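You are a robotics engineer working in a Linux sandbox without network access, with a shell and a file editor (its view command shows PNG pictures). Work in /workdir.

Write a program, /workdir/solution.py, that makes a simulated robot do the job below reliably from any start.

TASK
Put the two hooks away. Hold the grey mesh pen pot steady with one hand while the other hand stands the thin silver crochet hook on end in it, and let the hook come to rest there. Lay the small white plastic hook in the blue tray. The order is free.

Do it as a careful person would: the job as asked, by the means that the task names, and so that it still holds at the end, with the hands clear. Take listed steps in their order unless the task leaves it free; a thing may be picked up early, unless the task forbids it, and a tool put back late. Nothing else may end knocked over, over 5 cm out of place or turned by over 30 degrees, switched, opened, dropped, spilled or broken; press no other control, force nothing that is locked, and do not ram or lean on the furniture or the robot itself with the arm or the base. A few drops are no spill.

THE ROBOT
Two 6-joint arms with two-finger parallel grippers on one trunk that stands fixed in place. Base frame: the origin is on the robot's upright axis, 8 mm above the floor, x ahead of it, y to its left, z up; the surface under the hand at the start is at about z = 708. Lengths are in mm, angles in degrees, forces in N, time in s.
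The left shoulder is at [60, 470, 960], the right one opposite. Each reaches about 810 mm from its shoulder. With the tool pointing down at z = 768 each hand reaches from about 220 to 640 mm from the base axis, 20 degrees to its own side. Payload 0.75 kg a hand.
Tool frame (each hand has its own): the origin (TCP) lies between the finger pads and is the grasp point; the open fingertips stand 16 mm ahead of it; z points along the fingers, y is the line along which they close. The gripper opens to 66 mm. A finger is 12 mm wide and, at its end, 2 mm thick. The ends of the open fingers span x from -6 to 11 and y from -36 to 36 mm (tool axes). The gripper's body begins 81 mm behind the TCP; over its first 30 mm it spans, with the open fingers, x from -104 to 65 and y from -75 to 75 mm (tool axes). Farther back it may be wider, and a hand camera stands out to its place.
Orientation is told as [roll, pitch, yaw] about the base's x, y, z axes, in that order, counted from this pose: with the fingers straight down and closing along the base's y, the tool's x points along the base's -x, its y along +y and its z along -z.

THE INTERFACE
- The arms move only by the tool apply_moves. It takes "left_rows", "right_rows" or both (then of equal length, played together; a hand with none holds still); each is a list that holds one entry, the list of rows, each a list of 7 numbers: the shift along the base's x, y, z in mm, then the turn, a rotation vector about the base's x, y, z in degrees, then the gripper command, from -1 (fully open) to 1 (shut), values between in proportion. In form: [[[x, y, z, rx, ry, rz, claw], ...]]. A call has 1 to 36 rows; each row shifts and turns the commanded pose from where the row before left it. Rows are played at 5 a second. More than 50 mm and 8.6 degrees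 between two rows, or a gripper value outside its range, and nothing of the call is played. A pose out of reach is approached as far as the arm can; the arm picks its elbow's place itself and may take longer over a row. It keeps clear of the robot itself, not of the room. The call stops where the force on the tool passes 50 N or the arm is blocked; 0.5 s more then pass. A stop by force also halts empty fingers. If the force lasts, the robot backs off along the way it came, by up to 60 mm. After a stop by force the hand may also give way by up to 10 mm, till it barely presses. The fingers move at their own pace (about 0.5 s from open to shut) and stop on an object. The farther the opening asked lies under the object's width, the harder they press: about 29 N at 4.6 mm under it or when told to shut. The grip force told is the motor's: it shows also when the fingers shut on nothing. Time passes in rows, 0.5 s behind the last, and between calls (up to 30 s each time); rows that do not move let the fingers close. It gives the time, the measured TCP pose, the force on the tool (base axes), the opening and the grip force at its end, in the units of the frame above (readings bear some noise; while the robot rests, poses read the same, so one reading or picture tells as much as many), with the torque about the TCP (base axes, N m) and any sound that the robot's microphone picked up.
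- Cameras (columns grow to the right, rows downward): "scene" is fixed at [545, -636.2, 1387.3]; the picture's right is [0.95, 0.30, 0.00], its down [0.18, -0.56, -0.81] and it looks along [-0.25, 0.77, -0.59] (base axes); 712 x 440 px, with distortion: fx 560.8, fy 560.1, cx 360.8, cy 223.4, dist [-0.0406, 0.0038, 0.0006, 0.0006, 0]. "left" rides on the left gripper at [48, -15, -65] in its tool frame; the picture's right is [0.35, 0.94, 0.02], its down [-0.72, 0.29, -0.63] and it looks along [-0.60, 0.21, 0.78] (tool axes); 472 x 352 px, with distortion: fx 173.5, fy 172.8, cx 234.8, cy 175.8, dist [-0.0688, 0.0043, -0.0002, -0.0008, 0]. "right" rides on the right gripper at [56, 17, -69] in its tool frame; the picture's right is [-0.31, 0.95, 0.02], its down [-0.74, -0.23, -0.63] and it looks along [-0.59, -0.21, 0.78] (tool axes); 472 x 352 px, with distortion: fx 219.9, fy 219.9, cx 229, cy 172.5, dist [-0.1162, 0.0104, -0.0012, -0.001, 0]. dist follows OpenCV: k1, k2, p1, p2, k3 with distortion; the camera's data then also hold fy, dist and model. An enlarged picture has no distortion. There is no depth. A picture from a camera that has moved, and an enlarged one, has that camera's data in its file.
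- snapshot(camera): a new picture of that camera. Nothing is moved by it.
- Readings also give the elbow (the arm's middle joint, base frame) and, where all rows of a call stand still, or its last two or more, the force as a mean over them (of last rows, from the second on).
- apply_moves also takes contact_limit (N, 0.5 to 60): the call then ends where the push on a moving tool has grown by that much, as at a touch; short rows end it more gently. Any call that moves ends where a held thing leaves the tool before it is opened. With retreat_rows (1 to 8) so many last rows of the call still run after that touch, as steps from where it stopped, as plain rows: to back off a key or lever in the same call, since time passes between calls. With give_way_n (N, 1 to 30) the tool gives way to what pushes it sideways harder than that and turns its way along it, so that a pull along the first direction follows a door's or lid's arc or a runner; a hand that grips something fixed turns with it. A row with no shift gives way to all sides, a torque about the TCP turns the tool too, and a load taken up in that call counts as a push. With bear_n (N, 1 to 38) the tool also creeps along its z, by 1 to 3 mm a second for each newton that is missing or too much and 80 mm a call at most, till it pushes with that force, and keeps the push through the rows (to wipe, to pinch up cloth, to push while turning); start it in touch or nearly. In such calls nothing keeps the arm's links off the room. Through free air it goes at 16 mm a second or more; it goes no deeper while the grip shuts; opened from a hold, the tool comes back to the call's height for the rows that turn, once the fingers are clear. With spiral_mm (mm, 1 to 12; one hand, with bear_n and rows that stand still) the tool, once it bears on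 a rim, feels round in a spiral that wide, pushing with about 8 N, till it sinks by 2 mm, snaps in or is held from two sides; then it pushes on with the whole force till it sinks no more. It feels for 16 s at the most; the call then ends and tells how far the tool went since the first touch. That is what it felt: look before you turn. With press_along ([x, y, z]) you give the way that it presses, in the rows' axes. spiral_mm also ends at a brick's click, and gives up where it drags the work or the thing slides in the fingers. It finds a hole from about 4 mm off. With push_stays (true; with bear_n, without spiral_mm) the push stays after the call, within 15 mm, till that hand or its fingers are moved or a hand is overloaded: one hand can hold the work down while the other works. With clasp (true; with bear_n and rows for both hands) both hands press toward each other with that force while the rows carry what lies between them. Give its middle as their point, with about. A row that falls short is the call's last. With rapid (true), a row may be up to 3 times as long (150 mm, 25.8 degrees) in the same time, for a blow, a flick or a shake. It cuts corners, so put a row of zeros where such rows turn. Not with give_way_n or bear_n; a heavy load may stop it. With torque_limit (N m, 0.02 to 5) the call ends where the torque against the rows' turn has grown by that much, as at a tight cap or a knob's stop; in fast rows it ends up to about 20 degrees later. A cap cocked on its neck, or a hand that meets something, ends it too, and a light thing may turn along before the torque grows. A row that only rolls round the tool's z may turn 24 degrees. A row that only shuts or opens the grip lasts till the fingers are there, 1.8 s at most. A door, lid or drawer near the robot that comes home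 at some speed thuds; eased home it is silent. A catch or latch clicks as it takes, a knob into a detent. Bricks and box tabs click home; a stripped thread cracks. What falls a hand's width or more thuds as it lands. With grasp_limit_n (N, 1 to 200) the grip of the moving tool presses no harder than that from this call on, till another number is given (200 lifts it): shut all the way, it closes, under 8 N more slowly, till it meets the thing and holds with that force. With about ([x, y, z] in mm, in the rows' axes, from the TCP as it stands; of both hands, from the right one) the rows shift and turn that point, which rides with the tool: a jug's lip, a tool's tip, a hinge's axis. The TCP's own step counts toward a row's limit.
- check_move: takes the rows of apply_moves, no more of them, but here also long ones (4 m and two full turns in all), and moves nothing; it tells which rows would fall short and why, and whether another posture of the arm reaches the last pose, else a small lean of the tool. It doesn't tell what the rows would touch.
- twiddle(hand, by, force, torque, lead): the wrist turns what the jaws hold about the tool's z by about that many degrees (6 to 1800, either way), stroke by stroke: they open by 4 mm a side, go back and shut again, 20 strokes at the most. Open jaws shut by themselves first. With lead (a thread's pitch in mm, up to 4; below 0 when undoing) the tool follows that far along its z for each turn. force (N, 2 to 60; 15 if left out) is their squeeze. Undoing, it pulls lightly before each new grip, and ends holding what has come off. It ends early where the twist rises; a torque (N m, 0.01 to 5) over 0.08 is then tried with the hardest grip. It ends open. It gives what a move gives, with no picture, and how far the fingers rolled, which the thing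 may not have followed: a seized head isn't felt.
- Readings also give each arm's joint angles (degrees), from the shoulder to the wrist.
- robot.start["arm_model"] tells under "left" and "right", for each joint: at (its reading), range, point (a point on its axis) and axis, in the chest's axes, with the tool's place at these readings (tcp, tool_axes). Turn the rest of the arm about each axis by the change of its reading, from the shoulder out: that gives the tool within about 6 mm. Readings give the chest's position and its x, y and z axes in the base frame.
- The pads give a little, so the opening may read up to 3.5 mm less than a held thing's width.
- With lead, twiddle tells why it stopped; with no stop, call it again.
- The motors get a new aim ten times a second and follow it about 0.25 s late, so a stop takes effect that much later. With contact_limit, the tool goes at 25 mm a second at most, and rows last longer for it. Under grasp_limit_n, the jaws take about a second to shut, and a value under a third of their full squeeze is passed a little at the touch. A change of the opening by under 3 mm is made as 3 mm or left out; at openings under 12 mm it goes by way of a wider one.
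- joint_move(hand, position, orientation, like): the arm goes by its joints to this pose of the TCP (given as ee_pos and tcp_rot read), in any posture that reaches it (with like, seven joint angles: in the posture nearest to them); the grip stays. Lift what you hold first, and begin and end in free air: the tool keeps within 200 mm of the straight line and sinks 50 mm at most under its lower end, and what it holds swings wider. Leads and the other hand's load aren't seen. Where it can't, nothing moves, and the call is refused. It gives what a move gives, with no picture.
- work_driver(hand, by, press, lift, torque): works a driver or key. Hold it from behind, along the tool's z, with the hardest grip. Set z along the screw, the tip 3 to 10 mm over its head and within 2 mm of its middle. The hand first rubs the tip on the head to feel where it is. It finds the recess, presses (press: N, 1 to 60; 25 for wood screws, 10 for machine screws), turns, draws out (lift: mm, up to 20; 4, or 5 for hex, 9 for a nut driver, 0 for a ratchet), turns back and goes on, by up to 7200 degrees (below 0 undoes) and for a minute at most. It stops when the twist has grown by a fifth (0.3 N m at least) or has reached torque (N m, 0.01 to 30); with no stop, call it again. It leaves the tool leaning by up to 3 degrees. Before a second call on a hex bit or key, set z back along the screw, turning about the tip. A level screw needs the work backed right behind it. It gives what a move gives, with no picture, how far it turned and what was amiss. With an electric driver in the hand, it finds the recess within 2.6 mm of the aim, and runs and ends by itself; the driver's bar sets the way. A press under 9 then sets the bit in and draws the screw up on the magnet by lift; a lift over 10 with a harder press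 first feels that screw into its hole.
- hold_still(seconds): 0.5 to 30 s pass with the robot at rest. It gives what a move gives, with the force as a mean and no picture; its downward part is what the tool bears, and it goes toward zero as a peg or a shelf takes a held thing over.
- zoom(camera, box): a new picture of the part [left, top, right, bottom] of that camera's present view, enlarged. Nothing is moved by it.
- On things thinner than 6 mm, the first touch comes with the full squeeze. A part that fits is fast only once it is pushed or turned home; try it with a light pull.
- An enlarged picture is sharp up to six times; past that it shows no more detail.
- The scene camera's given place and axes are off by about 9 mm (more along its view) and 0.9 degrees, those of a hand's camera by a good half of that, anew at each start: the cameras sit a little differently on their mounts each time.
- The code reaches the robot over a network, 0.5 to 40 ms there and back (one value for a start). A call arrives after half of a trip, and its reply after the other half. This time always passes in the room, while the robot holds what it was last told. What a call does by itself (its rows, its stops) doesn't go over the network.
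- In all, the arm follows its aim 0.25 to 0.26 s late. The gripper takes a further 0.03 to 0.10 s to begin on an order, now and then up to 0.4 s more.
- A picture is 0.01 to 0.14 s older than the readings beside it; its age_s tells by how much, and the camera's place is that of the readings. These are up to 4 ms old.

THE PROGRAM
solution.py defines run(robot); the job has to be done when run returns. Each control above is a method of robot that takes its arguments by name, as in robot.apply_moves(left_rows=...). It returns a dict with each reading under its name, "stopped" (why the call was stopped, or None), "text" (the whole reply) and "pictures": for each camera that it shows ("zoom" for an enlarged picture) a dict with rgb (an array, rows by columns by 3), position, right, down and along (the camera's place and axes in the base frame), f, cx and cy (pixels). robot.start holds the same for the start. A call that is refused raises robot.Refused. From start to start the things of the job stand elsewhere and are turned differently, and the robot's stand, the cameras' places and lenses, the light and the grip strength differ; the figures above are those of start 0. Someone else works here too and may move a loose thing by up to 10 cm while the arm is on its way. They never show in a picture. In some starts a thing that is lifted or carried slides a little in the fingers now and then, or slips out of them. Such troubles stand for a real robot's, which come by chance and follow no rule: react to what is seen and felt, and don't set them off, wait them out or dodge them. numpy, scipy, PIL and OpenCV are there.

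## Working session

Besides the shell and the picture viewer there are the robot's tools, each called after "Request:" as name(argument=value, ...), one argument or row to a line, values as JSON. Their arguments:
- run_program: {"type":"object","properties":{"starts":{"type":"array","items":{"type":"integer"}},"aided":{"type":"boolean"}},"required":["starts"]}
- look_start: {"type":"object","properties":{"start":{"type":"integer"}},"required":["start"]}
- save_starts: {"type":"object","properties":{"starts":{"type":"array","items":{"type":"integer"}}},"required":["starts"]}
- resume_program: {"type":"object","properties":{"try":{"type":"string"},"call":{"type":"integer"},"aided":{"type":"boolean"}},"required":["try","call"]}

Start 0 reads:
time: 0.0
left_ee_pos: [347.6, 233.5, 1038.4]
left_tcp_rot: [0.4, 0.5, 0.1]
left_force: [0.7, 0.5, 0.3]
left_torque: [-0.08, -0.03, -0.05]
left_finger_gap: 65.9
left_gripper_force: 0.2
left_joint angles: [39.4, 3.1, 0.0, 90.4, 0.0, 87.2, 39.4]
left_elbow: [118.1, 422.0, 1256.0]
right_ee_pos: [279.7, -75.7, 1061.2]
right_tcp_rot: [-0.7, 0.3, 0.1]
right_force: [-0.4, -0.7, 0.2]
right_torque: [-0.01, -0.01, -0.01]
right_finger_gap: 65.9
right_gripper_force: 0.0
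right_joint angles: [60.9, 19.5, 0.0, 63.2, 0.0, 98.0, 60.8]
right_elbow: [135.9, -333.0, 1223.0]
chest position: [-0.0, -0.0, 960.0]
chest axes: [[1.0, 0.0005, 0.0], [-0.0005, 1.0, 0.0], [0.0, 0.0, 1.0]]
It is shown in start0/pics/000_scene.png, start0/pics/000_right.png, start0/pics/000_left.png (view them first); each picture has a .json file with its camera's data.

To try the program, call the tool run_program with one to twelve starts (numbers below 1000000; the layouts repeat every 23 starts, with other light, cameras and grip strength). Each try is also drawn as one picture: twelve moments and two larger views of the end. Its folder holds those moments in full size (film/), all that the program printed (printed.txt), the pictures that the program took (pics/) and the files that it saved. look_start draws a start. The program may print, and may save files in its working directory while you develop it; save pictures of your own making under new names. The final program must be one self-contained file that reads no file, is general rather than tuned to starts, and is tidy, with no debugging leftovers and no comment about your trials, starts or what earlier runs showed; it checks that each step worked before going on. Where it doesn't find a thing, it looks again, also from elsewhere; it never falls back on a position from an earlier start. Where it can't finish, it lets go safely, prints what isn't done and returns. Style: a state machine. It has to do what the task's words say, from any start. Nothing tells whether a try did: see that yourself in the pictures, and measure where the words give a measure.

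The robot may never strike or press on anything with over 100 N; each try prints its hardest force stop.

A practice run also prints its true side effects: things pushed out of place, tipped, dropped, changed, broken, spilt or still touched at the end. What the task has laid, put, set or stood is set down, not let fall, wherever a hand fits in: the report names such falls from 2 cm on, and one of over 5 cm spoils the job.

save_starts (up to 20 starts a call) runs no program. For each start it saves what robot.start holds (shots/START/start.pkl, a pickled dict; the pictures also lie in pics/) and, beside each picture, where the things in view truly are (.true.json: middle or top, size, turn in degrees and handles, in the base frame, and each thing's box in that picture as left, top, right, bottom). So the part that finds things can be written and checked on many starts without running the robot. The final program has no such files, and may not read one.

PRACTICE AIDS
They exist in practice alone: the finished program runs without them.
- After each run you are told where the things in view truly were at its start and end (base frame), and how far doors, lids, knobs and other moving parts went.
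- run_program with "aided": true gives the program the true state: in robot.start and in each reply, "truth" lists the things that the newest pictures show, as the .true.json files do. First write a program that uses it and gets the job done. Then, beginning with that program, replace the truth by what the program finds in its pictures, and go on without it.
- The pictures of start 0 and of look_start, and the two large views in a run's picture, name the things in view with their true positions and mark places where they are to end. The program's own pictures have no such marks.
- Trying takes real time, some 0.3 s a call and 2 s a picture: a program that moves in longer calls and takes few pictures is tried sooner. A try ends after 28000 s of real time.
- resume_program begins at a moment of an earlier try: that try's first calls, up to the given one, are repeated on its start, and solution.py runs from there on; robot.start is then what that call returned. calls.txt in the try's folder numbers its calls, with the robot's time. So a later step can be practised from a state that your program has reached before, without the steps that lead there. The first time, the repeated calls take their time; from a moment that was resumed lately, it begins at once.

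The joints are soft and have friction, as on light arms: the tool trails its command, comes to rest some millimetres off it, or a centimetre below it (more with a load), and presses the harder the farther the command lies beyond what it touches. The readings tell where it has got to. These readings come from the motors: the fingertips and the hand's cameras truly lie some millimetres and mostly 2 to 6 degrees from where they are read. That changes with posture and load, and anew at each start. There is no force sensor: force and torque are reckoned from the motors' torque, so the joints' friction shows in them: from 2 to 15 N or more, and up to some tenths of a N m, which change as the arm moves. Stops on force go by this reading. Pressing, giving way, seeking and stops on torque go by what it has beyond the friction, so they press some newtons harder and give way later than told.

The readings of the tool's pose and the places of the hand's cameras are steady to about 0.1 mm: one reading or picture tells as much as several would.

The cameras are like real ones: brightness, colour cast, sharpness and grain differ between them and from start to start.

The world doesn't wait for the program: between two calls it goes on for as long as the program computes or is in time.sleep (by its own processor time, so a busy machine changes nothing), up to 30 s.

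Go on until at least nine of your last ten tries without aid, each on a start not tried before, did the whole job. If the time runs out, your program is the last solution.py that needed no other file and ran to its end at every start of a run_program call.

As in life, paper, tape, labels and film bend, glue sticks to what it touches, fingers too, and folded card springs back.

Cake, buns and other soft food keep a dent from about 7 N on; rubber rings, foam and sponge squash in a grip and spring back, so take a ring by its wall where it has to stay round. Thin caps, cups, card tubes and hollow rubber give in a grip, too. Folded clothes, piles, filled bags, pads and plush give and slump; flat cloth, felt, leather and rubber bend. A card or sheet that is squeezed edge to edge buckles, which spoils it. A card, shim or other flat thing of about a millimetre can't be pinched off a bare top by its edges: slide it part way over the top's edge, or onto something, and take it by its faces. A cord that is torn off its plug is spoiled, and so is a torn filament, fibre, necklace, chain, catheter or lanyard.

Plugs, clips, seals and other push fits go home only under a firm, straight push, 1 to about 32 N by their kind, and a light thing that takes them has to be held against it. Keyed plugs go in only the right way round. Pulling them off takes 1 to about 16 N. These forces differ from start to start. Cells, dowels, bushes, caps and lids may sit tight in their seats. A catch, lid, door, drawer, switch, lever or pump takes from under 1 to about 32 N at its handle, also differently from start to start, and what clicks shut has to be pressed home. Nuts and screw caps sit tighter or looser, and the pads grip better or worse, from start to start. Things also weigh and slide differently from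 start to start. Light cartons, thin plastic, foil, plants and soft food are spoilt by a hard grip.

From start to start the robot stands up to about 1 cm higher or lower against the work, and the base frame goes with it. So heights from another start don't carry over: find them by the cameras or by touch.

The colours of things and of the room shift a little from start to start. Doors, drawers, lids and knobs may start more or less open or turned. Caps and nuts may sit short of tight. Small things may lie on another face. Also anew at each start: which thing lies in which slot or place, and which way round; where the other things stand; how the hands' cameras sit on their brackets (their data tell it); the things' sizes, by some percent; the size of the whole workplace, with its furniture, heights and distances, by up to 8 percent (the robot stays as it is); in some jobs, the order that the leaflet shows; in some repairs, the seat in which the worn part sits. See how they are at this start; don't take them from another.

```bash
cd /workdir; ls -laR . | head -50; for f in start0/pics/*.json; do echo $f; cat $f; echo; done; nproc; free -g; python3 -c "import cv2, scipy, numpy; print(cv2.__version__, scipy.__version__, numpy.__version__)"; pip list 2>/dev/null
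```

```text
.:
total 16
drwxr-xr-x  4 agent agent 4096 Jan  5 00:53 .
drwxr-xr-x 22 root  root  4096 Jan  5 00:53 ..
drwxr-xr-x  2 agent agent 4096 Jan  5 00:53 pics
drwxr-xr-x  3 agent agent 4096 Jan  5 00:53 start0

./pics:
total 8
drwxr-xr-x 2 agent agent 4096 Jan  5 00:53 .
drwxr-xr-x 4 agent agent 4096 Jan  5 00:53 ..

./start0:
total 12
drwxr-xr-x 3 agent agent 4096 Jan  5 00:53 .
drwxr-xr-x 4 agent agent 4096 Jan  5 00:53 ..
drwxr-xr-x 2 agent agent 4096 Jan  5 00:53 pics

./start0/pics:
total 904
drwxr-xr-x 2 agent agent   4096 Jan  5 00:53 .
drwxr-xr-x 3 agent agent   4096 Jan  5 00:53 ..
-rw-r--r-- 1 agent agent    275 Jan  1  1970 000_left.json
-rw-r--r-- 1 agent agent 228041 Jan  1  1970 000_left.png
-rw-r--r-- 1 agent agent    276 Jan  1  1970 000_right.json
-rw-r--r-- 1 agent agent 262042 Jan  1  1970 000_right.png
-rw-r--r-- 1 agent agent    274 Jan  1  1970 000_scene.json
-rw-r--r-- 1 agent agent 410714 Jan  1  1970 000_scene.png
start0/pics/000_left.json
{"position": [301.2, 218.4, 1103.7], "right": [-0.3521, 0.9359, -0.0112], "down": [0.7274, 0.2811, 0.626], "along": [0.589, 0.2122, -0.7797], "f": 173.5, "cx": 234.8, "cy": 175.8, "fy": 172.8, "dist": [-0.0688, 0.0043, -0.0002, -0.0008, 0], "model": "radial", "age_s": 0.024}
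start0/pics/000_right.json
{"position": [222.2, -58.6, 1130.1], "right": [0.3072, 0.951, -0.0356], "down": [0.7477, -0.2181, 0.6271], "along": [0.5887, -0.2193, -0.7781], "f": 219.9, "cx": 229.0, "cy": 172.5, "fy": 219.9, "dist": [-0.1162, 0.0104, -0.0012, -0.001, 0], "model": "radial", "age_s": 0.023}
start0/pics/000_scene.json
{"position": [545.0, -636.2, 1387.3], "right": [0.9526, 0.3042, 0.0], "down": [0.1794, -0.5616, -0.8077], "along": [-0.2457, 0.7694, -0.5896], "f": 560.8, "cx": 360.8, "cy": 223.4, "fy": 560.1, "dist": [-0.0406, 0.0038, 0.0006, 0.0006, 0], "model": "radial", "age_s": 0.098}
2
               total        used        free      shared  buff/cache   available
Mem:               3           0           3           0           0           3
Swap:              0           0           0
4.12.0 1.16.1 2.3.5
```

View /workdir/start0/pics/000_scene.png

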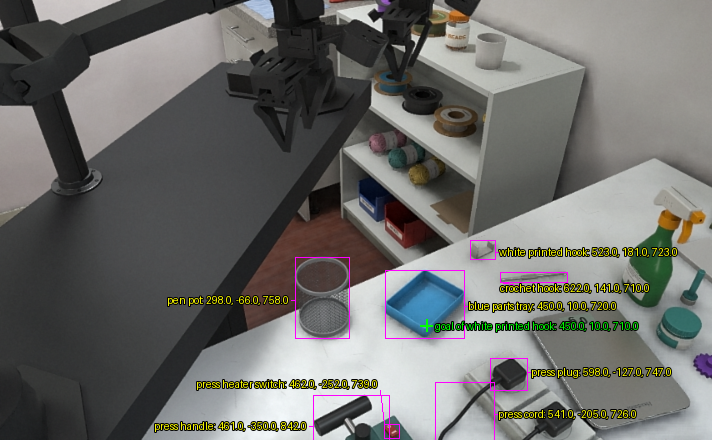

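View /workdir/start0/pics/000_right.png

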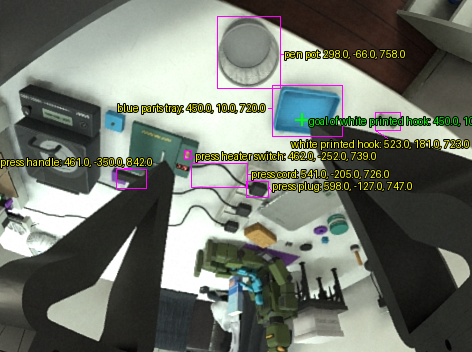

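View /workdir/start0/pics/000_left.png

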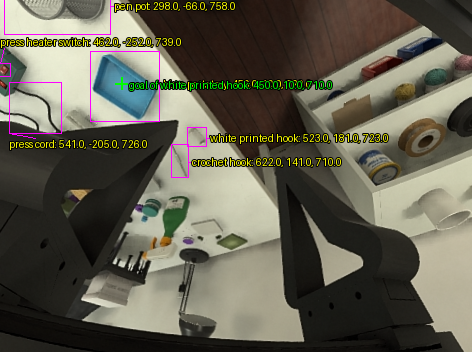

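Request:
save_starts(
  starts=[0,1,2,3,4,5,6,7,8,9,10,11,12,13,14,15,16,17,18,19],
)

```text
shots/0: start.pkl, pics/000_scene.true.json, pics/000_right.true.json, pics/000_left.true.json
shots/1: start.pkl, pics/000_scene.true.json, pics/000_right.true.json, pics/000_left.true.json
shots/2: start.pkl, pics/000_scene.true.json, pics/000_right.true.json, pics/000_left.true.json
shots/3: start.pkl, pics/000_scene.true.json, pics/000_right.true.json, pics/000_left.true.json
shots/4: start.pkl, pics/000_scene.true.json, pics/000_right.true.json, pics/000_left.true.json
shots/5: start.pkl, pics/000_scene.true.json, pics/000_right.true.json, pics/000_left.true.json
shots/6: start.pkl, pics/000_scene.true.json, pics/000_right.true.json, pics/000_left.true.json
shots/7: start.pkl, pics/000_scene.true.json, pics/000_right.true.json, pics/000_left.true.json
shots/8: start.pkl, pics/000_scene.true.json, pics/000_right.true.json, pics/000_left.true.json
shots/9: start.pkl, pics/000_scene.true.json, pics/000_right.true.json, pics/000_left.true.json
shots/10: start.pkl, pics/000_scene.true.json, pics/000_right.true.json, pics/000_left.true.json
shots/11: start.pkl, pics/000_scene.true.json, pics/000_right.true.json, pics/000_left.true.json
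shots/12: start.pkl, pics/000_scene.true.json, pics/000_right.true.json, pics/000_left.true.json
shots/13: start.pkl, pics/000_scene.true.json, pics/000_right.true.json, pics/000_left.true.json
shots/14: start.pkl, pics/000_scene.true.json, pics/000_right.true.json, pics/000_left.true.json
shots/15: start.pkl, pics/000_scene.true.json, pics/000_right.true.json, pics/000_left.true.json
shots/16: start.pkl, pics/000_scene.true.json, pics/000_right.true.json, pics/000_left.true.json
shots/17: start.pkl, pics/000_scene.true.json, pics/000_right.true.json, pics/000_left.true.json
shots/18: start.pkl, pics/000_scene.true.json, pics/000_right.true.json, pics/000_left.true.json
shots/19: start.pkl, pics/000_scene.true.json, pics/000_right.true.json, pics/000_left.true.json
```

Request:
save_starts(
  starts=[20,21,22,23,24,25,26,27,28,29,30,31,32,33,34,35,36,37,38,39],
)

```text
shots/20: start.pkl, pics/000_scene.true.json, pics/000_right.true.json, pics/000_left.true.json
shots/21: start.pkl, pics/000_scene.true.json, pics/000_right.true.json, pics/000_left.true.json
shots/22: start.pkl, pics/000_scene.true.json, pics/000_right.true.json, pics/000_left.true.json
shots/23: start.pkl, pics/000_scene.true.json, pics/000_right.true.json, pics/000_left.true.json
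shots/24: start.pkl, pics/000_scene.true.json, pics/000_right.true.json, pics/000_left.true.json
shots/25: start.pkl, pics/000_scene.true.json, pics/000_right.true.json, pics/000_left.true.json
shots/26: start.pkl, pics/000_scene.true.json, pics/000_right.true.json, pics/000_left.true.json
shots/27: start.pkl, pics/000_scene.true.json, pics/000_right.true.json, pics/000_left.true.json
shots/28: start.pkl, pics/000_scene.true.json, pics/000_right.true.json, pics/000_left.true.json
shots/29: start.pkl, pics/000_scene.true.json, pics/000_right.true.json, pics/000_left.true.json
shots/30: start.pkl, pics/000_scene.true.json, pics/000_right.true.json, pics/000_left.true.json
shots/31: start.pkl, pics/000_scene.true.json, pics/000_right.true.json, pics/000_left.true.json
shots/32: start.pkl, pics/000_scene.true.json, pics/000_right.true.json, pics/000_left.true.json
shots/33: start.pkl, pics/000_scene.true.json, pics/000_right.true.json, pics/000_left.true.json
shots/34: start.pkl, pics/000_scene.true.json, pics/000_right.true.json, pics/000_left.true.json
shots/35: start.pkl, pics/000_scene.true.json, pics/000_right.true.json, pics/000_left.true.json
shots/36: start.pkl, pics/000_scene.true.json, pics/000_right.true.json, pics/000_left.true.json
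shots/37: start.pkl, pics/000_scene.true.json, pics/000_right.true.json, pics/000_left.true.json
shots/38: start.pkl, pics/000_scene.true.json, pics/000_right.true.json, pics/000_left.true.json
shots/39: start.pkl, pics/000_scene.true.json, pics/000_right.true.json, pics/000_left.true.json
```

```bash
cd /workdir; mkdir -p dev tmp; cat > dev/summ.py <<'E'
import json,pickle,sys,numpy as np
for s in range(40):
    T={}
    for c in ['scene','left','right']:
        for t in json.load(open(f'shots/{s}/pics/000_{c}.true.json'))['things']:
            if 'centre' in t: T.setdefault(t['name'],dict(t,cams='')) ; T[t['name']]['cams']+=c[0]
    d=pickle.load(open(f'shots/{s}/start.pkl','rb'))
    print(s,'L',d['left_ee_pos'],'R',d['right_ee_pos'],'cam',d['pictures']['scene']['position'],d['pictures']['scene']['along'],[ (round(p['f']),p['rgb'].shape[:2]) for p in d['pictures'].values()], d['chest position'])
    for n in ['pen pot','crochet hook','white printed hook','blue parts tray']:
        t=T.get(n)
        if t: print('    ',n.ljust(20),t['centre'],t['size'],t['yaw'],t['tilt'],t['foot_top_z'],t['cams'])
        else: print('    ',n,'MISSING')
E
python3 dev/summ.py
cat > dev/mont.py <<'E'
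import sys,cv2,numpy as np
def mont(files,out,cols=3,scale=1.0,labels=None):
    ims=[]
    for i,f in enumerate(files):
        im=cv2.imread(f) if isinstance(f,str) else f.copy()
        if scale!=1: im=cv2.resize(im,None,fx=scale,fy=scale,interpolation=cv2.INTER_AREA if scale<1 else cv2.INTER_CUBIC)
        lab=labels[i] if labels else (f.split('/')[-1] if isinstance(f,str) else str(i))
        cv2.putText(im,str(lab),(3,14),0,0.5,(0,255,255),1)
        ims.append(im)
    h=max(i.shape[0] for i in ims);w=max(i.shape[1] for i in ims)
    rows=(len(ims)+cols-1)//cols
    M=np.zeros((rows*h,cols*w,3),np.uint8)
    for k,im in enumerate(ims):
        M[k//cols*h:k//cols*h+im.shape[0],k%cols*w:k%cols*w+im.shape[1]]=im
    cv2.imwrite(out,M)
if __name__=='__main__':
    mont(sys.argv[4:],sys.argv[1],int(sys.argv[2]),float(sys.argv[3]))
E
python3 -c "
import sys; sys.path.insert(0,'dev')
from mont import mont
mont([f'shots/{s}/pics/000_scene.png' for s in range(0,12)],'tmp/m1.png',3,0.85,list(range(12)))
mont([f'shots/{s}/pics/000_scene.png' for s in range(12,24)],'tmp/m2.png',3,0.85,list(range(12,24)))
"; python3 -c "
import pkgutil; print([m.name for m in pkgutil.iter_modules() if 'site' in str(m.module_finder)])"
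```

```text
0 L [347.6, 233.5, 1038.4] R [279.7, -75.7, 1061.2] cam [ 545.  -636.2 1387.3] [-0.2457  0.7694 -0.5896] [(561, (440, 712)), (220, (352, 472)), (174, (352, 472))] [-0.0, -0.0, 960.0]
     pen pot              [298.0, -66.0, 758.0] [82.0, 82.0, 100.0] -126.0 0 [708.0, 808.0] slr
     crochet hook         [622.0, 141.0, 710.0] [66.0, 112.0, 5.0] -93.0 0 [708.0, 713.0] slr
     white printed hook   [523.0, 181.0, 723.0] [46.0, 16.0, 31.0] 51.0 0 [708.0, 738.0] slr
     blue parts tray      [450.0, 10.0, 720.0] [113.0, 87.0, 24.0] -114.0 0 [708.0, 732.0] slr
1 L [388.5, 330.9, 1060.4] R [351.5, -45.5, 1027.7] cam [ 802.1  153.9 1667.5] [-0.5748 -0.0072 -0.8183] [(584, (440, 712)), (162, (352, 472)), (150, (352, 472))] [0.0, -0.0, 959.9]
     pen pot              [465.0, -125.0, 857.0] [90.0, 90.0, 110.0] -134.0 0 [803.0, 912.0] slr
     crochet hook         [370.0, 457.0, 806.0] [72.0, 123.0, 6.0] -132.0 0 [803.0, 808.0] slr
     white printed hook   [319.0, 211.0, 819.0] [50.0, 18.0, 34.0] 62.0 0 [803.0, 836.0] slr
     blue parts tray      [442.0, 162.0, 817.0] [131.0, 101.0, 28.0] -3.0 0 [803.0, 831.0] slr
2 L [352.9, 308.7, 1109.0] R [290.1, 8.4, 1040.0] cam [ 911.4  510.9 1411.1] [-0.6877 -0.4143 -0.5962] [(464, (440, 712)), (155, (352, 472)), (152, (352, 472))] [-0.2, 0.2, 960.0]
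     pen pot              [410.0, -107.0, 869.0] [87.0, 87.0, 106.0] 72.0 0 [816.0, 922.0] slr
     crochet hook         [437.0, 358.0, 819.0] [70.0, 119.0, 6.0] 151.0 0 [816.0, 822.0] slr
     white printed hook   [332.0, 411.0, 832.0] [49.0, 17.0, 32.0] -8.0 0 [816.0, 848.0] slr
     blue parts tray      [406.0, 129.0, 830.0] [133.0, 103.0, 29.0] -1.0 0 [816.0, 845.0] slr
3 L [293.1, 198.5, 1123.1] R [351.2, -46.0, 1030.6] cam [ 958.4 -142.6 1398.2] [-0.7876  0.2902 -0.5435] [(561, (440, 712)), (162, (352, 472)), (160, (352, 472))] [-0.0, 0.1, 959.9]
     pen pot              [369.0, -120.0, 873.0] [90.0, 90.0, 110.0] 8.0 0 [818.0, 928.0] slr
     crochet hook         [350.0, 376.0, 821.0] [72.0, 123.0, 6.0] -61.0 0 [818.0, 824.0] slr
     white printed hook   [337.0, 157.0, 835.0] [51.0, 18.0, 34.0] 132.0 0 [818.0, 852.0] slr
     blue parts tray      [475.0, 144.0, 833.0] [131.0, 101.0, 28.0] -75.0 2 [818.0, 849.0] slr
4 L [323.6, 477.9, 1004.1] R [287.5, 30.8, 963.7] cam [ 709.2  832.3 1316.7] [-0.4452 -0.6844 -0.5774] [(439, (440, 712)), (181, (352, 472)), (175, (352, 472))] [0.2, -0.0, 959.8]
     pen pot              [411.0, 42.0, 771.0] [72.0, 72.0, 89.0] -34.0 0 [727.0, 815.0] slr
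     crochet hook         [399.0, 481.0, 729.0] [58.0, 99.0, 5.0] 38.0 0 [727.0, 731.0] slr
     white printed hook   [296.0, 427.0, 740.0] [41.0, 14.0, 27.0] 151.0 0 [727.0, 754.0] slr
     blue parts tray      [444.0, 221.0, 739.0] [116.0, 89.0, 25.0] 5.0 0 [727.0, 752.0] slr
5 L [343.2, 365.0, 1103.9] R [395.5, -470.7, 1036.6] cam [ 890.7 -538.1 1548.1] [-0.5793  0.5812 -0.5715] [(601, (440, 712)), (168, (352, 472)), (162, (352, 472))] [-0.1, -0.1, 960.1]
     pen pot              [361.0, -43.0, 833.0] [77.0, 77.0, 94.0] 125.0 0 [786.0, 880.0] slr
     crochet hook         [353.0, 443.0, 789.0] [62.0, 105.0, 5.0] -8.0 0 [786.0, 791.0] slr
     white printed hook   [345.0, 318.0, 801.0] [43.0, 15.0, 29.0] -120.0 0 [786.0, 815.0] slr
     blue parts tray      [456.0, 209.0, 800.0] [125.0, 96.0, 27.0] 21.0 0 [786.0, 813.0] slr
6 L [430.4, 390.1, 1040.8] R [403.0, -589.1, 997.8] cam [ 169.1 -672.5 1768.8] [ 0.1364  0.5517 -0.8228] [(369, (440, 712)), (201, (352, 472)), (164, (352, 472))] [-0.2, 0.0, 960.0]
     pen pot              [426.0, -48.0, 873.0] [84.0, 84.0, 103.0] -71.0 0 [822.0, 925.0] slr
     crochet hook         [330.0, 404.0, 824.0] [68.0, 116.0, 5.0] -88.0 0 [822.0, 827.0] slr
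     white printed hook   [312.0, 327.0, 838.0] [47.0, 17.0, 32.0] 65.0 0 [822.0, 853.0] slr
     blue parts tray MISSING
7 L [374.9, 257.9, 1069.8] R [355.9, -683.8, 1056.4] cam [1046.3    8.5 1694.9] [-0.6511 -0.1511 -0.7438] [(526, (440, 712)), (175, (352, 472)), (156, (352, 472))] [0.0, 0.1, 960.1]
     pen pot              [459.0, -111.0, 870.0] [80.0, 80.0, 98.0] -10.0 0 [821.0, 919.0] slr
     crochet hook         [494.0, 269.0, 824.0] [64.0, 109.0, 5.0] -2.0 0 [821.0, 827.0] slr
     white printed hook   [403.0, 166.0, 836.0] [45.0, 16.0, 30.0] -56.0 0 [821.0, 851.0] slr
     blue parts tray      [486.0, 67.0, 836.0] [135.0, 104.0, 29.0] 109.0 0 [821.0, 850.0] slr
8 L [385.8, 373.2, 1044.2] R [289.6, -18.6, 1038.7] cam [ 768.8 -216.3 1362.7] [-0.6335  0.4116 -0.6552] [(595, (440, 712)), (158, (352, 472)), (169, (352, 472))] [0.1, 0.0, 960.1]
     pen pot              [381.0, -21.0, 748.0] [71.0, 71.0, 86.0] -178.0 0 [705.0, 791.0] slr
     crochet hook         [284.0, 408.0, 707.0] [57.0, 97.0, 5.0] 137.0 0 [705.0, 710.0] slr
     white printed hook   [350.0, 293.0, 718.0] [40.0, 14.0, 26.0] 174.0 0 [705.0, 731.0] slr
     blue parts tray      [379.0, 173.0, 718.0] [118.0, 91.0, 25.0] 107.0 0 [705.0, 730.0] slr
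9 L [316.3, 275.1, 1116.6] R [345.1, -78.2, 1035.7] cam [ 783.6 -329.3 1515.9] [-0.5636  0.4423 -0.6976] [(535, (440, 712)), (153, (352, 472)), (187, (352, 472))] [0.0, -0.0, 960.0]
     pen pot              [427.0, -145.0, 838.0] [78.0, 78.0, 95.0] -172.0 0 [791.0, 886.0] slr
     crochet hook         [387.0, 428.0, 794.0] [63.0, 106.0, 5.0] -132.0 0 [791.0, 796.0] slr
     white printed hook   [333.0, 278.0, 806.0] [44.0, 16.0, 29.0] 138.0 0 [791.0, 820.0] slr
     blue parts tray      [333.0, 71.0, 805.0] [128.0, 99.0, 28.0] 12.0 0 [791.0, 819.0] slr
10 L [358.4, 216.7, 1048.3] R [282.6, -64.9, 1048.5] cam [ 640.7  527.1 1693.5] [-0.3403 -0.4278 -0.8374] [(358, (440, 712)), (157, (352, 472)), (174, (352, 472))] [-0.1, -0.0, 960.0]
     pen pot              [357.0, -121.0, 850.0] [78.0, 78.0, 95.0] 108.0 0 [802.0, 898.0] slr
     crochet hook         [499.0, 369.0, 805.0] [63.0, 107.0, 5.0] -137.0 0 [802.0, 807.0] slr
     white printed hook   [424.0, 240.0, 817.0] [44.0, 16.0, 29.0] -19.0 0 [802.0, 832.0] slr
     blue parts tray      [454.0, 97.0, 816.0] [128.0, 98.0, 28.0] 117.0 0 [802.0, 830.0] slr
11 L [346.6, 234.9, 1086.4] R [353.4, -24.0, 1029.4] cam [ 780.7 -218.7 1528.1] [-0.4962  0.4307 -0.7539] [(561, (440, 712)), (161, (352, 472)), (169, (352, 472))] [0.0, 0.1, 959.9]
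     pen pot              [501.0, 23.0, 833.0] [79.0, 79.0, 97.0] -105.0 0 [785.0, 881.0] slr
     crochet hook         [520.0, 278.0, 787.0] [64.0, 108.0, 5.0] -150.0 0 [785.0, 790.0] slr
     white printed hook   [405.0, 188.0, 799.0] [44.0, 16.0, 30.0] -31.0 0 [785.0, 814.0] slr
     blue parts tray      [525.0, 125.0, 798.0] [127.0, 97.0, 27.0] -7.0 0 [785.0, 812.0] slr
12 L [353.8, 456.6, 961.1] R [284.3, 49.7, 916.4] cam [ 910.1 -415.1 1654.9] [-0.5504  0.5009 -0.668 ] [(566, (440, 712)), (167, (352, 472)), (152, (352, 472))] [-0.0, -0.0, 960.0]
     pen pot              [271.0, -46.0, 781.0] [82.0, 82.0, 101.0] 92.0 0 [730.0, 831.0] slr
     crochet hook         [316.0, 422.0, 733.0] [66.0, 113.0, 5.0] 169.0 0 [730.0, 736.0] slr
     white printed hook   [228.0, 166.0, 746.0] [46.0, 16.0, 31.0] -62.0 0 [730.0, 761.0] slr
     blue parts tray      [367.0, 265.0, 744.0] [125.0, 96.0, 27.0] -7.0 0 [730.0, 757.0] slr
13 L [357.3, 312.7, 1087.8] R [350.7, -45.2, 997.0] cam [1032.5 -317.3 1663.6] [-0.6392  0.4027 -0.6552] [(584, (440, 712)), (154, (352, 472)), (177, (352, 472))] [-0.2, -0.2, 960.1]
     pen pot              [474.0, -14.0, 862.0] [87.0, 87.0, 107.0] 85.0 0 [808.0, 915.0] slr
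     crochet hook         [350.0, 365.0, 811.0] [70.0, 119.0, 6.0] 139.0 0 [808.0, 814.0] slr
     white printed hook   [266.0, 181.0, 825.0] [49.0, 17.0, 33.0] -23.0 0 [808.0, 841.0] slr
     blue parts tray      [417.0, 186.0, 822.0] [132.0, 101.0, 28.0] -102.0 0 [808.0, 837.0] slr
14 L [315.6, 345.0, 1070.7] R [353.5, -3.5, 992.6] cam [ 688.8 -274.7 1553.2] [-0.4381  0.4886 -0.7545] [(549, (440, 712)), (169, (352, 472)), (180, (352, 472))] [-0.1, -0.0, 960.1]
     pen pot              [462.0, -26.0, 856.0] [83.0, 83.0, 101.0] 111.0 0 [805.0, 906.0] slr
     crochet hook         [432.0, 442.0, 808.0] [67.0, 113.0, 5.0] -107.0 0 [805.0, 811.0] slr
     white printed hook   [342.0, 319.0, 821.0] [47.0, 17.0, 31.0] -178.0 0 [805.0, 836.0] slr
     blue parts tray      [520.0, 177.0, 820.0] [134.0, 103.0, 29.0] 110.0 0 [805.0, 834.0] slr
15 L [326.3, 475.7, 1027.2] R [286.4, 43.5, 973.9] cam [ 792.8 -102.7 1390.2] [-0.6479  0.3495 -0.6768] [(584, (440, 712)), (198, (352, 472)), (189, (352, 472))] [-0.1, -0.0, 959.8]
     pen pot              [396.0, 74.0, 777.0] [79.0, 79.0, 97.0] 70.0 0 [729.0, 826.0] slr
     crochet hook         [324.0, 347.0, 731.0] [64.0, 108.0, 5.0] -81.0 0 [729.0, 734.0] slr
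     white printed hook   [321.0, 238.0, 744.0] [45.0, 16.0, 30.0] -17.0 0 [729.0, 759.0] slr
     blue parts tray      [423.0, 244.0, 743.0] [118.0, 91.0, 25.0] -11.0 1 [729.0, 757.0] slr
16 L [295.4, 416.8, 1102.7] R [286.3, 40.6, 977.0] cam [ 765.   210.9 1522.9] [-0.6394 -0.0204 -0.7686] [(572, (440, 712)), (155, (352, 472)), (186, (352, 472))] [-0.1, 0.0, 960.0]
     pen pot              [356.0, 51.0, 780.0] [82.0, 82.0, 100.0] -81.0 0 [730.0, 830.0] slr
     crochet hook         [314.0, 427.0, 732.0] [66.0, 112.0, 5.0] -177.0 0 [730.0, 735.0] slr
     white printed hook   [225.0, 303.0, 745.0] [46.0, 16.0, 31.0] 92.0 0 [730.0, 760.0] slr
     blue parts tray      [362.0, 259.0, 743.0] [119.0, 92.0, 26.0] -89.0 0 [730.0, 755.0] slr
17 L [305.8, 458.5, 1121.3] R [289.4, 7.5, 989.2] cam [-211.6  307.  1619.3] [ 0.6177 -0.1672 -0.7685] [(561, (440, 712)), (165, (352, 472)), (171, (352, 472))] [0.0, 0.2, 959.9]
     pen pot              [363.0, 46.0, 852.0] [83.0, 83.0, 102.0] 148.0 0 [802.0, 903.0] slr
     crochet hook         [387.0, 438.0, 804.0] [67.0, 114.0, 5.0] -101.0 0 [802.0, 807.0] slr
     white printed hook   [265.0, 363.0, 817.0] [47.0, 17.0, 31.0] 99.0 0 [802.0, 833.0] slr
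     blue parts tray      [407.0, 254.0, 816.0] [132.0, 101.0, 28.0] -127.0 0 [802.0, 830.0] slr
18 L [308.4, 346.9, 1076.0] R [395.4, -470.6, 1036.0] cam [ 915.9 -420.5 1452.4] [-0.7273  0.3937 -0.5622] [(580, (440, 712)), (158, (352, 472)), (157, (352, 472))] [0.2, -0.1, 960.1]
     pen pot              [241.0, 41.0, 769.0] [72.0, 72.0, 89.0] 117.0 0 [725.0, 813.0] slr
     crochet hook         [377.0, 397.0, 727.0] [58.0, 99.0, 5.0] 85.0 0 [725.0, 729.0] slr
     white printed hook   [372.0, 279.0, 738.0] [41.0, 14.0, 27.0] -165.0 0 [725.0, 752.0] slr
     blue parts tray MISSING
19 L [318.3, 317.4, 1019.6] R [353.9, 7.6, 979.0] cam [ 925.7  194.6 1449.2] [-0.772  -0.0383 -0.6345] [(542, (440, 712)), (163, (352, 472)), (170, (352, 472))] [0.2, -0.0, 959.8]
     pen pot              [282.0, -87.0, 784.0] [78.0, 78.0, 95.0] -130.0 0 [736.0, 831.0] slr
     crochet hook         [374.0, 400.0, 739.0] [63.0, 106.0, 5.0] 135.0 0 [736.0, 741.0] slr
     white printed hook   [304.0, 221.0, 751.0] [44.0, 16.0, 29.0] 89.0 0 [736.0, 765.0] slr
     blue parts tray      [384.0, 144.0, 749.0] [118.0, 91.0, 26.0] -5.0 0 [736.0, 762.0] slr
20 L [353.2, 348.1, 1131.1] R [289.9, 2.7, 1030.2] cam [ 839.4 -138.1 1553.7] [-0.627   0.3116 -0.714 ] [(561, (440, 712)), (179, (352, 472)), (188, (352, 472))] [-0.2, 0.0, 960.0]
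     pen pot              [393.0, -62.0, 834.0] [78.0, 78.0, 95.0] 159.0 0 [786.0, 881.0] slr
     crochet hook         [397.0, 460.0, 789.0] [63.0, 107.0, 5.0] 25.0 0 [786.0, 791.0] slr
     white printed hook   [264.0, 276.0, 801.0] [44.0, 16.0, 29.0] 130.0 0 [786.0, 815.0] slr
     blue parts tray      [430.0, 213.0, 800.0] [132.0, 101.0, 28.0] -99.0 0 [786.0, 814.0] slr
21 L [296.3, 295.3, 1174.8] R [289.2, -26.5, 1056.0] cam [ 736.7 -135.4 1720.3] [-0.4141  0.3653 -0.8337] [(572, (440, 712)), (155, (352, 472)), (180, (352, 472))] [0.1, 0.1, 959.9]
     pen pot              [371.0, -77.0, 858.0] [81.0, 81.0, 100.0] 178.0 0 [808.0, 908.0] slr
     crochet hook         [466.0, 459.0, 811.0] [66.0, 111.0, 5.0] -34.0 0 [808.0, 813.0] slr
     white printed hook   [412.0, 346.0, 823.0] [46.0, 16.0, 31.0] -162.0 0 [808.0, 839.0] slr
     blue parts tray      [356.0, 139.0, 823.0] [139.0, 107.0, 30.0] -23.0 0 [808.0, 838.0] slr
22 L [385.9, 410.3, 1107.6] R [289.3, 29.0, 1005.6] cam [ 855.2    1.8 1527.2] [-0.5488  0.4013 -0.7333] [(554, (440, 712)), (147, (352, 472)), (164, (352, 472))] [-0.0, -0.0, 960.0]
     pen pot              [626.0, 269.0, 866.0] [84.0, 84.0, 104.0] 75.0 0 [814.0, 918.0] slr
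     crochet hook         [403.0, 573.0, 817.0] [68.0, 116.0, 5.0] -2.0 0 [814.0, 820.0] slr
     white printed hook   [355.0, 481.0, 830.0] [48.0, 17.0, 32.0] -153.0 0 [814.0, 846.0] slr
     blue parts tray      [541.0, 416.0, 828.0] [129.0, 99.0, 28.0] 11.0 0 [814.0, 842.0] slr
23 L [395.8, 225.7, 1007.6] R [343.6, -82.8, 980.4] cam [ 865.1  523.6 1376.5] [-0.543  -0.5566 -0.6288] [(466, (440, 712)), (155, (352, 472)), (175, (352, 472))] [-0.0, 0.0, 960.0]
     pen pot              [298.0, -66.0, 758.0] [82.0, 82.0, 100.0] -126.0 0 [708.0, 808.0] slr
     crochet hook         [622.0, 141.0, 710.0] [66.0, 112.0, 5.0] -93.0 0 [708.0, 713.0] slr
     white printed hook   [523.0, 180.0, 723.0] [46.0, 16.0, 31.0] 51.0 0 [708.0, 738.0] slr
     blue parts tray      [450.0, 9.0, 720.0] [113.0, 87.0, 24.0] -114.0 0 [708.0, 732.0] slr
24 L [337.0, 248.8, 1070.3] R [289.2, -26.8, 1050.3] cam [ 839.9 -160.6 1554.2] [-0.5979  0.3008 -0.743 ] [(532, (440, 712)), (261, (352, 472)), (217, (352, 472))] [-0.1, 0.0, 960.1]
     pen pot              [465.0, -125.0, 857.0] [90.0, 90.0, 110.0] -134.0 0 [803.0, 912.0] slr
     crochet hook         [370.0, 457.0, 806.0] [72.0, 123.0, 6.0] -132.0 0 [803.0, 808.0] slr
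     white printed hook   [319.0, 211.0, 819.0] [50.0, 18.0, 34.0] 62.0 0 [803.0, 836.0] slr
     blue parts tray      [442.0, 162.0, 817.0] [131.0, 101.0, 28.0] -3.0 0 [803.0, 831.0] slr
25 L [358.1, 354.6, 1096.6] R [289.5, -17.7, 1062.1] cam [ 673.9 -402.7 1517.1] [-0.4708  0.5651 -0.6775] [(520, (440, 712)), (158, (352, 472)), (169, (352, 472))] [0.0, 0.1, 960.1]
     pen pot              [410.0, -107.0, 869.0] [87.0, 87.0, 106.0] 72.0 0 [816.0, 922.0] slr
     crochet hook         [437.0, 358.0, 819.0] [70.0, 119.0, 6.0] 151.0 0 [816.0, 822.0] slr
     white printed hook   [332.0, 411.0, 832.0] [49.0, 17.0, 32.0] -8.0 0 [816.0, 848.0] slr
     blue parts tray      [406.0, 129.0, 830.0] [133.0, 103.0, 29.0] -1.0 0 [816.0, 845.0] slr
26 L [342.6, 239.3, 1085.1] R [340.5, -95.6, 1006.2] cam [ 617.7 -233.5 1647.5] [-0.4433  0.3634 -0.8194] [(559, (440, 712)), (161, (352, 472)), (168, (352, 472))] [-0.2, -0.1, 960.1]
     pen pot              [369.0, -120.0, 873.0] [90.0, 90.0, 110.0] 8.0 0 [818.0, 928.0] slr
     crochet hook         [350.0, 376.0, 821.0] [72.0, 123.0, 6.0] -61.0 0 [818.0, 824.0] slr
     white printed hook   [337.0, 157.0, 835.0] [51.0, 18.0, 34.0] 132.0 0 [818.0, 852.0] slr
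     blue parts tray      [475.0, 144.0, 833.0] [131.0, 101.0, 28.0] -75.0 2 [818.0, 849.0] slr
27 L [348.6, 389.3, 1040.3] R [395.0, -470.0, 1036.0] cam [-419.6  297.1 1568.8] [ 0.7299 -0.2176 -0.6481] [(566, (440, 712)), (181, (352, 472)), (174, (352, 472))] [-0.2, 0.1, 960.1]
     pen pot              [411.0, 42.0, 771.0] [72.0, 72.0, 89.0] -34.0 0 [727.0, 815.0] slr
     crochet hook         [399.0, 481.0, 729.0] [58.0, 99.0, 5.0] 38.0 0 [727.0, 731.0] slr
     white printed hook   [296.0, 427.0, 740.0] [41.0, 14.0, 27.0] 151.0 0 [727.0, 754.0] slr
     blue parts tray      [444.0, 221.0, 739.0] [116.0, 89.0, 25.0] 5.0 0 [727.0, 752.0] slr
28 L [380.0, 394.1, 1089.8] R [290.1, -1.7, 1051.4] cam [1286.4 -131.9 1599.5] [-0.8028  0.2278 -0.551 ] [(566, (440, 712)), (166, (352, 472)), (164, (352, 472))] [-0.0, 0.1, 959.8]
     pen pot              [361.0, -43.0, 833.0] [77.0, 77.0, 94.0] 125.0 0 [786.0, 880.0] slr
     crochet hook         [353.0, 443.0, 789.0] [62.0, 105.0, 5.0] -8.0 0 [786.0, 791.0] slr
     white printed hook   [345.0, 318.0, 801.0] [43.0, 15.0, 29.0] -120.0 0 [786.0, 815.0] slr
     blue parts tray      [456.0, 209.0, 800.0] [125.0, 96.0, 27.0] 21.0 0 [786.0, 813.0] slr
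29 L [356.9, 421.2, 1033.0] R [403.1, -589.2, 998.0] cam [ 962.  -165.8 1700.1] [-0.6857  0.0727 -0.7243] [(488, (440, 712)), (182, (352, 472)), (180, (352, 472))] [-0.0, -0.1, 960.0]
     pen pot              [426.0, -48.0, 873.0] [84.0, 84.0, 103.0] -71.0 0 [822.0, 925.0] slr
     crochet hook         [330.0, 404.0, 824.0] [68.0, 116.0, 5.0] -88.0 0 [822.0, 827.0] slr
     white printed hook   [312.0, 327.0, 838.0] [47.0, 17.0, 32.0] 65.0 0 [822.0, 853.0] slr
     blue parts tray MISSING
30 L [261.8, 125.2, 1121.7] R [281.2, -71.0, 1069.1] cam [ 834.1 -390.7 1415.8] [-0.5959  0.5436 -0.5911] [(572, (440, 712)), (149, (352, 472)), (216, (352, 472))] [-0.0, 0.1, 960.0]
     pen pot              [459.0, -111.0, 870.0] [80.0, 80.0, 98.0] -10.0 0 [821.0, 919.0] slr
     crochet hook         [494.0, 269.0, 824.0] [64.0, 109.0, 5.0] -2.0 0 [821.0, 827.0] slr
     white printed hook   [403.0, 166.0, 836.0] [45.0, 16.0, 30.0] -56.0 0 [821.0, 851.0] slr
     blue parts tray      [486.0, 67.0, 836.0] [135.0, 104.0, 29.0] 109.0 0 [821.0, 850.0] slr
31 L [349.0, 401.8, 978.0] R [290.0, -13.4, 1045.6] cam [ 825.7   52.7 1433.9] [-0.6866  0.1153 -0.7179] [(584, (440, 712)), (145, (352, 472)), (178, (352, 472))] [-0.1, 0.1, 960.1]
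     pen pot              [381.0, -21.0, 748.0] [71.0, 71.0, 86.0] -178.0 0 [705.0, 791.0] slr
     crochet hook         [284.0, 408.0, 707.0] [57.0, 97.0, 5.0] 137.0 0 [705.0, 710.0] slr
     white printed hook   [350.0, 293.0, 718.0] [40.0, 14.0, 26.0] 174.0 0 [705.0, 731.0] slr
     blue parts tray      [379.0, 173.0, 718.0] [118.0, 91.0, 25.0] 107.0 0 [705.0, 730.0] slr
32 L [341.2, 243.4, 1071.8] R [288.7, -23.0, 1035.4] cam [ 413.1 -364.8 1681.2] [-0.1782  0.4982 -0.8485] [(454, (440, 712)), (162, (352, 472)), (166, (352, 472))] [-0.0, 0.1, 959.9]
     pen pot              [427.0, -145.0, 838.0] [78.0, 78.0, 95.0] -172.0 0 [791.0, 886.0] slr
     crochet hook         [387.0, 428.0, 794.0] [63.0, 106.0, 5.0] -132.0 0 [791.0, 796.0] slr
     white printed hook   [333.0, 278.0, 806.0] [44.0, 16.0, 29.0] 138.0 0 [791.0, 820.0] slr
     blue parts tray      [333.0, 71.0, 805.0] [128.0, 99.0, 28.0] 12.0 0 [791.0, 819.0] slr
33 L [276.2, 222.9, 1163.5] R [288.3, -32.8, 1047.7] cam [ 709.8  696.2 1519.3] [-0.4205 -0.5976 -0.6827] [(412, (440, 712)), (163, (352, 472)), (167, (352, 472))] [-0.0, -0.1, 959.8]
     pen pot              [357.0, -121.0, 850.0] [78.0, 78.0, 95.0] 108.0 0 [802.0, 898.0] slr
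     crochet hook         [499.0, 369.0, 805.0] [63.0, 107.0, 5.0] -137.0 0 [802.0, 807.0] slr
     white printed hook   [424.0, 240.0, 817.0] [44.0, 16.0, 29.0] -19.0 0 [802.0, 832.0] slr
     blue parts tray      [454.0, 97.0, 816.0] [128.0, 98.0, 28.0] 117.0 0 [802.0, 830.0] slr
34 L [345.6, 236.4, 1091.9] R [282.6, -65.5, 1086.1] cam [ 927.7  154.2 1531.6] [-0.6661 -0.0243 -0.7455] [(561, (440, 712)), (151, (352, 472)), (176, (352, 472))] [-0.1, -0.1, 960.0]
     pen pot              [501.0, 23.0, 833.0] [79.0, 79.0, 97.0] -105.0 0 [785.0, 881.0] slr
     crochet hook         [520.0, 278.0, 787.0] [64.0, 108.0, 5.0] -150.0 0 [785.0, 790.0] slr
     white printed hook   [405.0, 188.0, 799.0] [44.0, 16.0, 30.0] -31.0 0 [785.0, 814.0] slr
     blue parts tray      [525.0, 125.0, 798.0] [127.0, 97.0, 27.0] -7.0 0 [785.0, 812.0] slr
35 L [333.5, 371.0, 1021.3] R [287.0, 30.1, 917.3] cam [ 770.3  205.1 1508.2] [-0.6459 -0.0271 -0.763 ] [(553, (440, 712)), (162, (352, 472)), (155, (352, 472))] [0.0, 0.1, 960.0]
     pen pot              [271.0, -46.0, 781.0] [82.0, 82.0, 101.0] 92.0 0 [730.0, 831.0] slr
     crochet hook         [316.0, 422.0, 733.0] [66.0, 113.0, 5.0] 169.0 0 [730.0, 736.0] slr
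     white printed hook   [228.0, 166.0, 746.0] [46.0, 16.0, 31.0] -62.0 0 [730.0, 761.0] slr
     blue parts tray      [367.0, 265.0, 744.0] [125.0, 96.0, 27.0] -7.0 0 [730.0, 757.0] slr
36 L [418.8, 423.8, 1100.6] R [353.8, -7.4, 996.2] cam [ 825.6  -48.6 1486.8] [-0.643   0.2763 -0.7143] [(501, (440, 712)), (160, (352, 472)), (190, (352, 472))] [-0.1, -0.1, 959.9]
     pen pot              [474.0, -14.0, 862.0] [87.0, 87.0, 107.0] 85.0 0 [808.0, 915.0] slr
     crochet hook         [350.0, 365.0, 811.0] [70.0, 119.0, 6.0] 139.0 0 [808.0, 814.0] slr
     white printed hook   [266.0, 181.0, 825.0] [49.0, 17.0, 33.0] -23.0 0 [808.0, 841.0] slr
     blue parts tray      [417.0, 186.0, 822.0] [132.0, 101.0, 28.0] -102.0 0 [808.0, 837.0] slr
37 L [365.7, 392.7, 1096.7] R [289.0, -18.9, 1051.2] cam [ 803.8 -160.8 1553.7] [-0.5666  0.3643 -0.7391] [(569, (440, 712)), (156, (352, 472)), (174, (352, 472))] [-0.0, 0.0, 959.8]
     pen pot              [462.0, -25.0, 856.0] [83.0, 83.0, 101.0] 111.0 0 [805.0, 906.0] slr
     crochet hook         [432.0, 442.0, 808.0] [67.0, 113.0, 5.0] -107.0 0 [805.0, 811.0] slr
     white printed hook   [342.0, 319.0, 821.0] [47.0, 17.0, 31.0] -178.0 0 [805.0, 836.0] slr
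     blue parts tray      [520.0, 177.0, 820.0] [134.0, 103.0, 29.0] 110.0 0 [805.0, 834.0] slr
38 L [347.9, 394.4, 1080.9] R [354.2, -1.4, 974.1] cam [-302.5  378.1 1814.9] [ 0.5698 -0.2046 -0.7959] [(578, (440, 712)), (186, (352, 472)), (180, (352, 472))] [-0.0, 0.1, 960.0]
     pen pot              [396.0, 75.0, 777.0] [79.0, 79.0, 97.0] 70.0 0 [729.0, 826.0] slr
     crochet hook         [324.0, 347.0, 731.0] [64.0, 108.0, 5.0] -81.0 0 [729.0, 734.0] slr
     white printed hook   [321.0, 238.0, 744.0] [45.0, 16.0, 30.0] -17.0 0 [729.0, 759.0] slr
     blue parts tray      [423.0, 244.0, 743.0] [118.0, 91.0, 25.0] -11.0 1 [729.0, 757.0] slr
39 L [348.1, 461.5, 1013.1] R [394.9, -471.1, 1035.4] cam [ 888.9 -247.3 1567. ] [-0.6972  0.2268 -0.68  ] [(485, (440, 712)), (166, (352, 472)), (169, (352, 472))] [0.0, -0.1, 960.1]
     pen pot              [356.0, 51.0, 780.0] [82.0, 82.0, 100.0] -81.0 0 [730.0, 830.0] slr
     crochet hook         [314.0, 427.0, 732.0] [66.0, 112.0, 5.0] -177.0 0 [730.0, 735.0] slr
     white printed hook   [225.0, 304.0, 745.0] [46.0, 16.0, 31.0] 92.0 0 [730.0, 760.0] slr
     blue parts tray MISSING
['OpenGL', 'PIL', 'absl', 'etils', 'fsspec', 'glfw', 'importlib_resources', 'mujoco', 'numpy', 'scipy', 'typing_extensions', 'zipp']
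```

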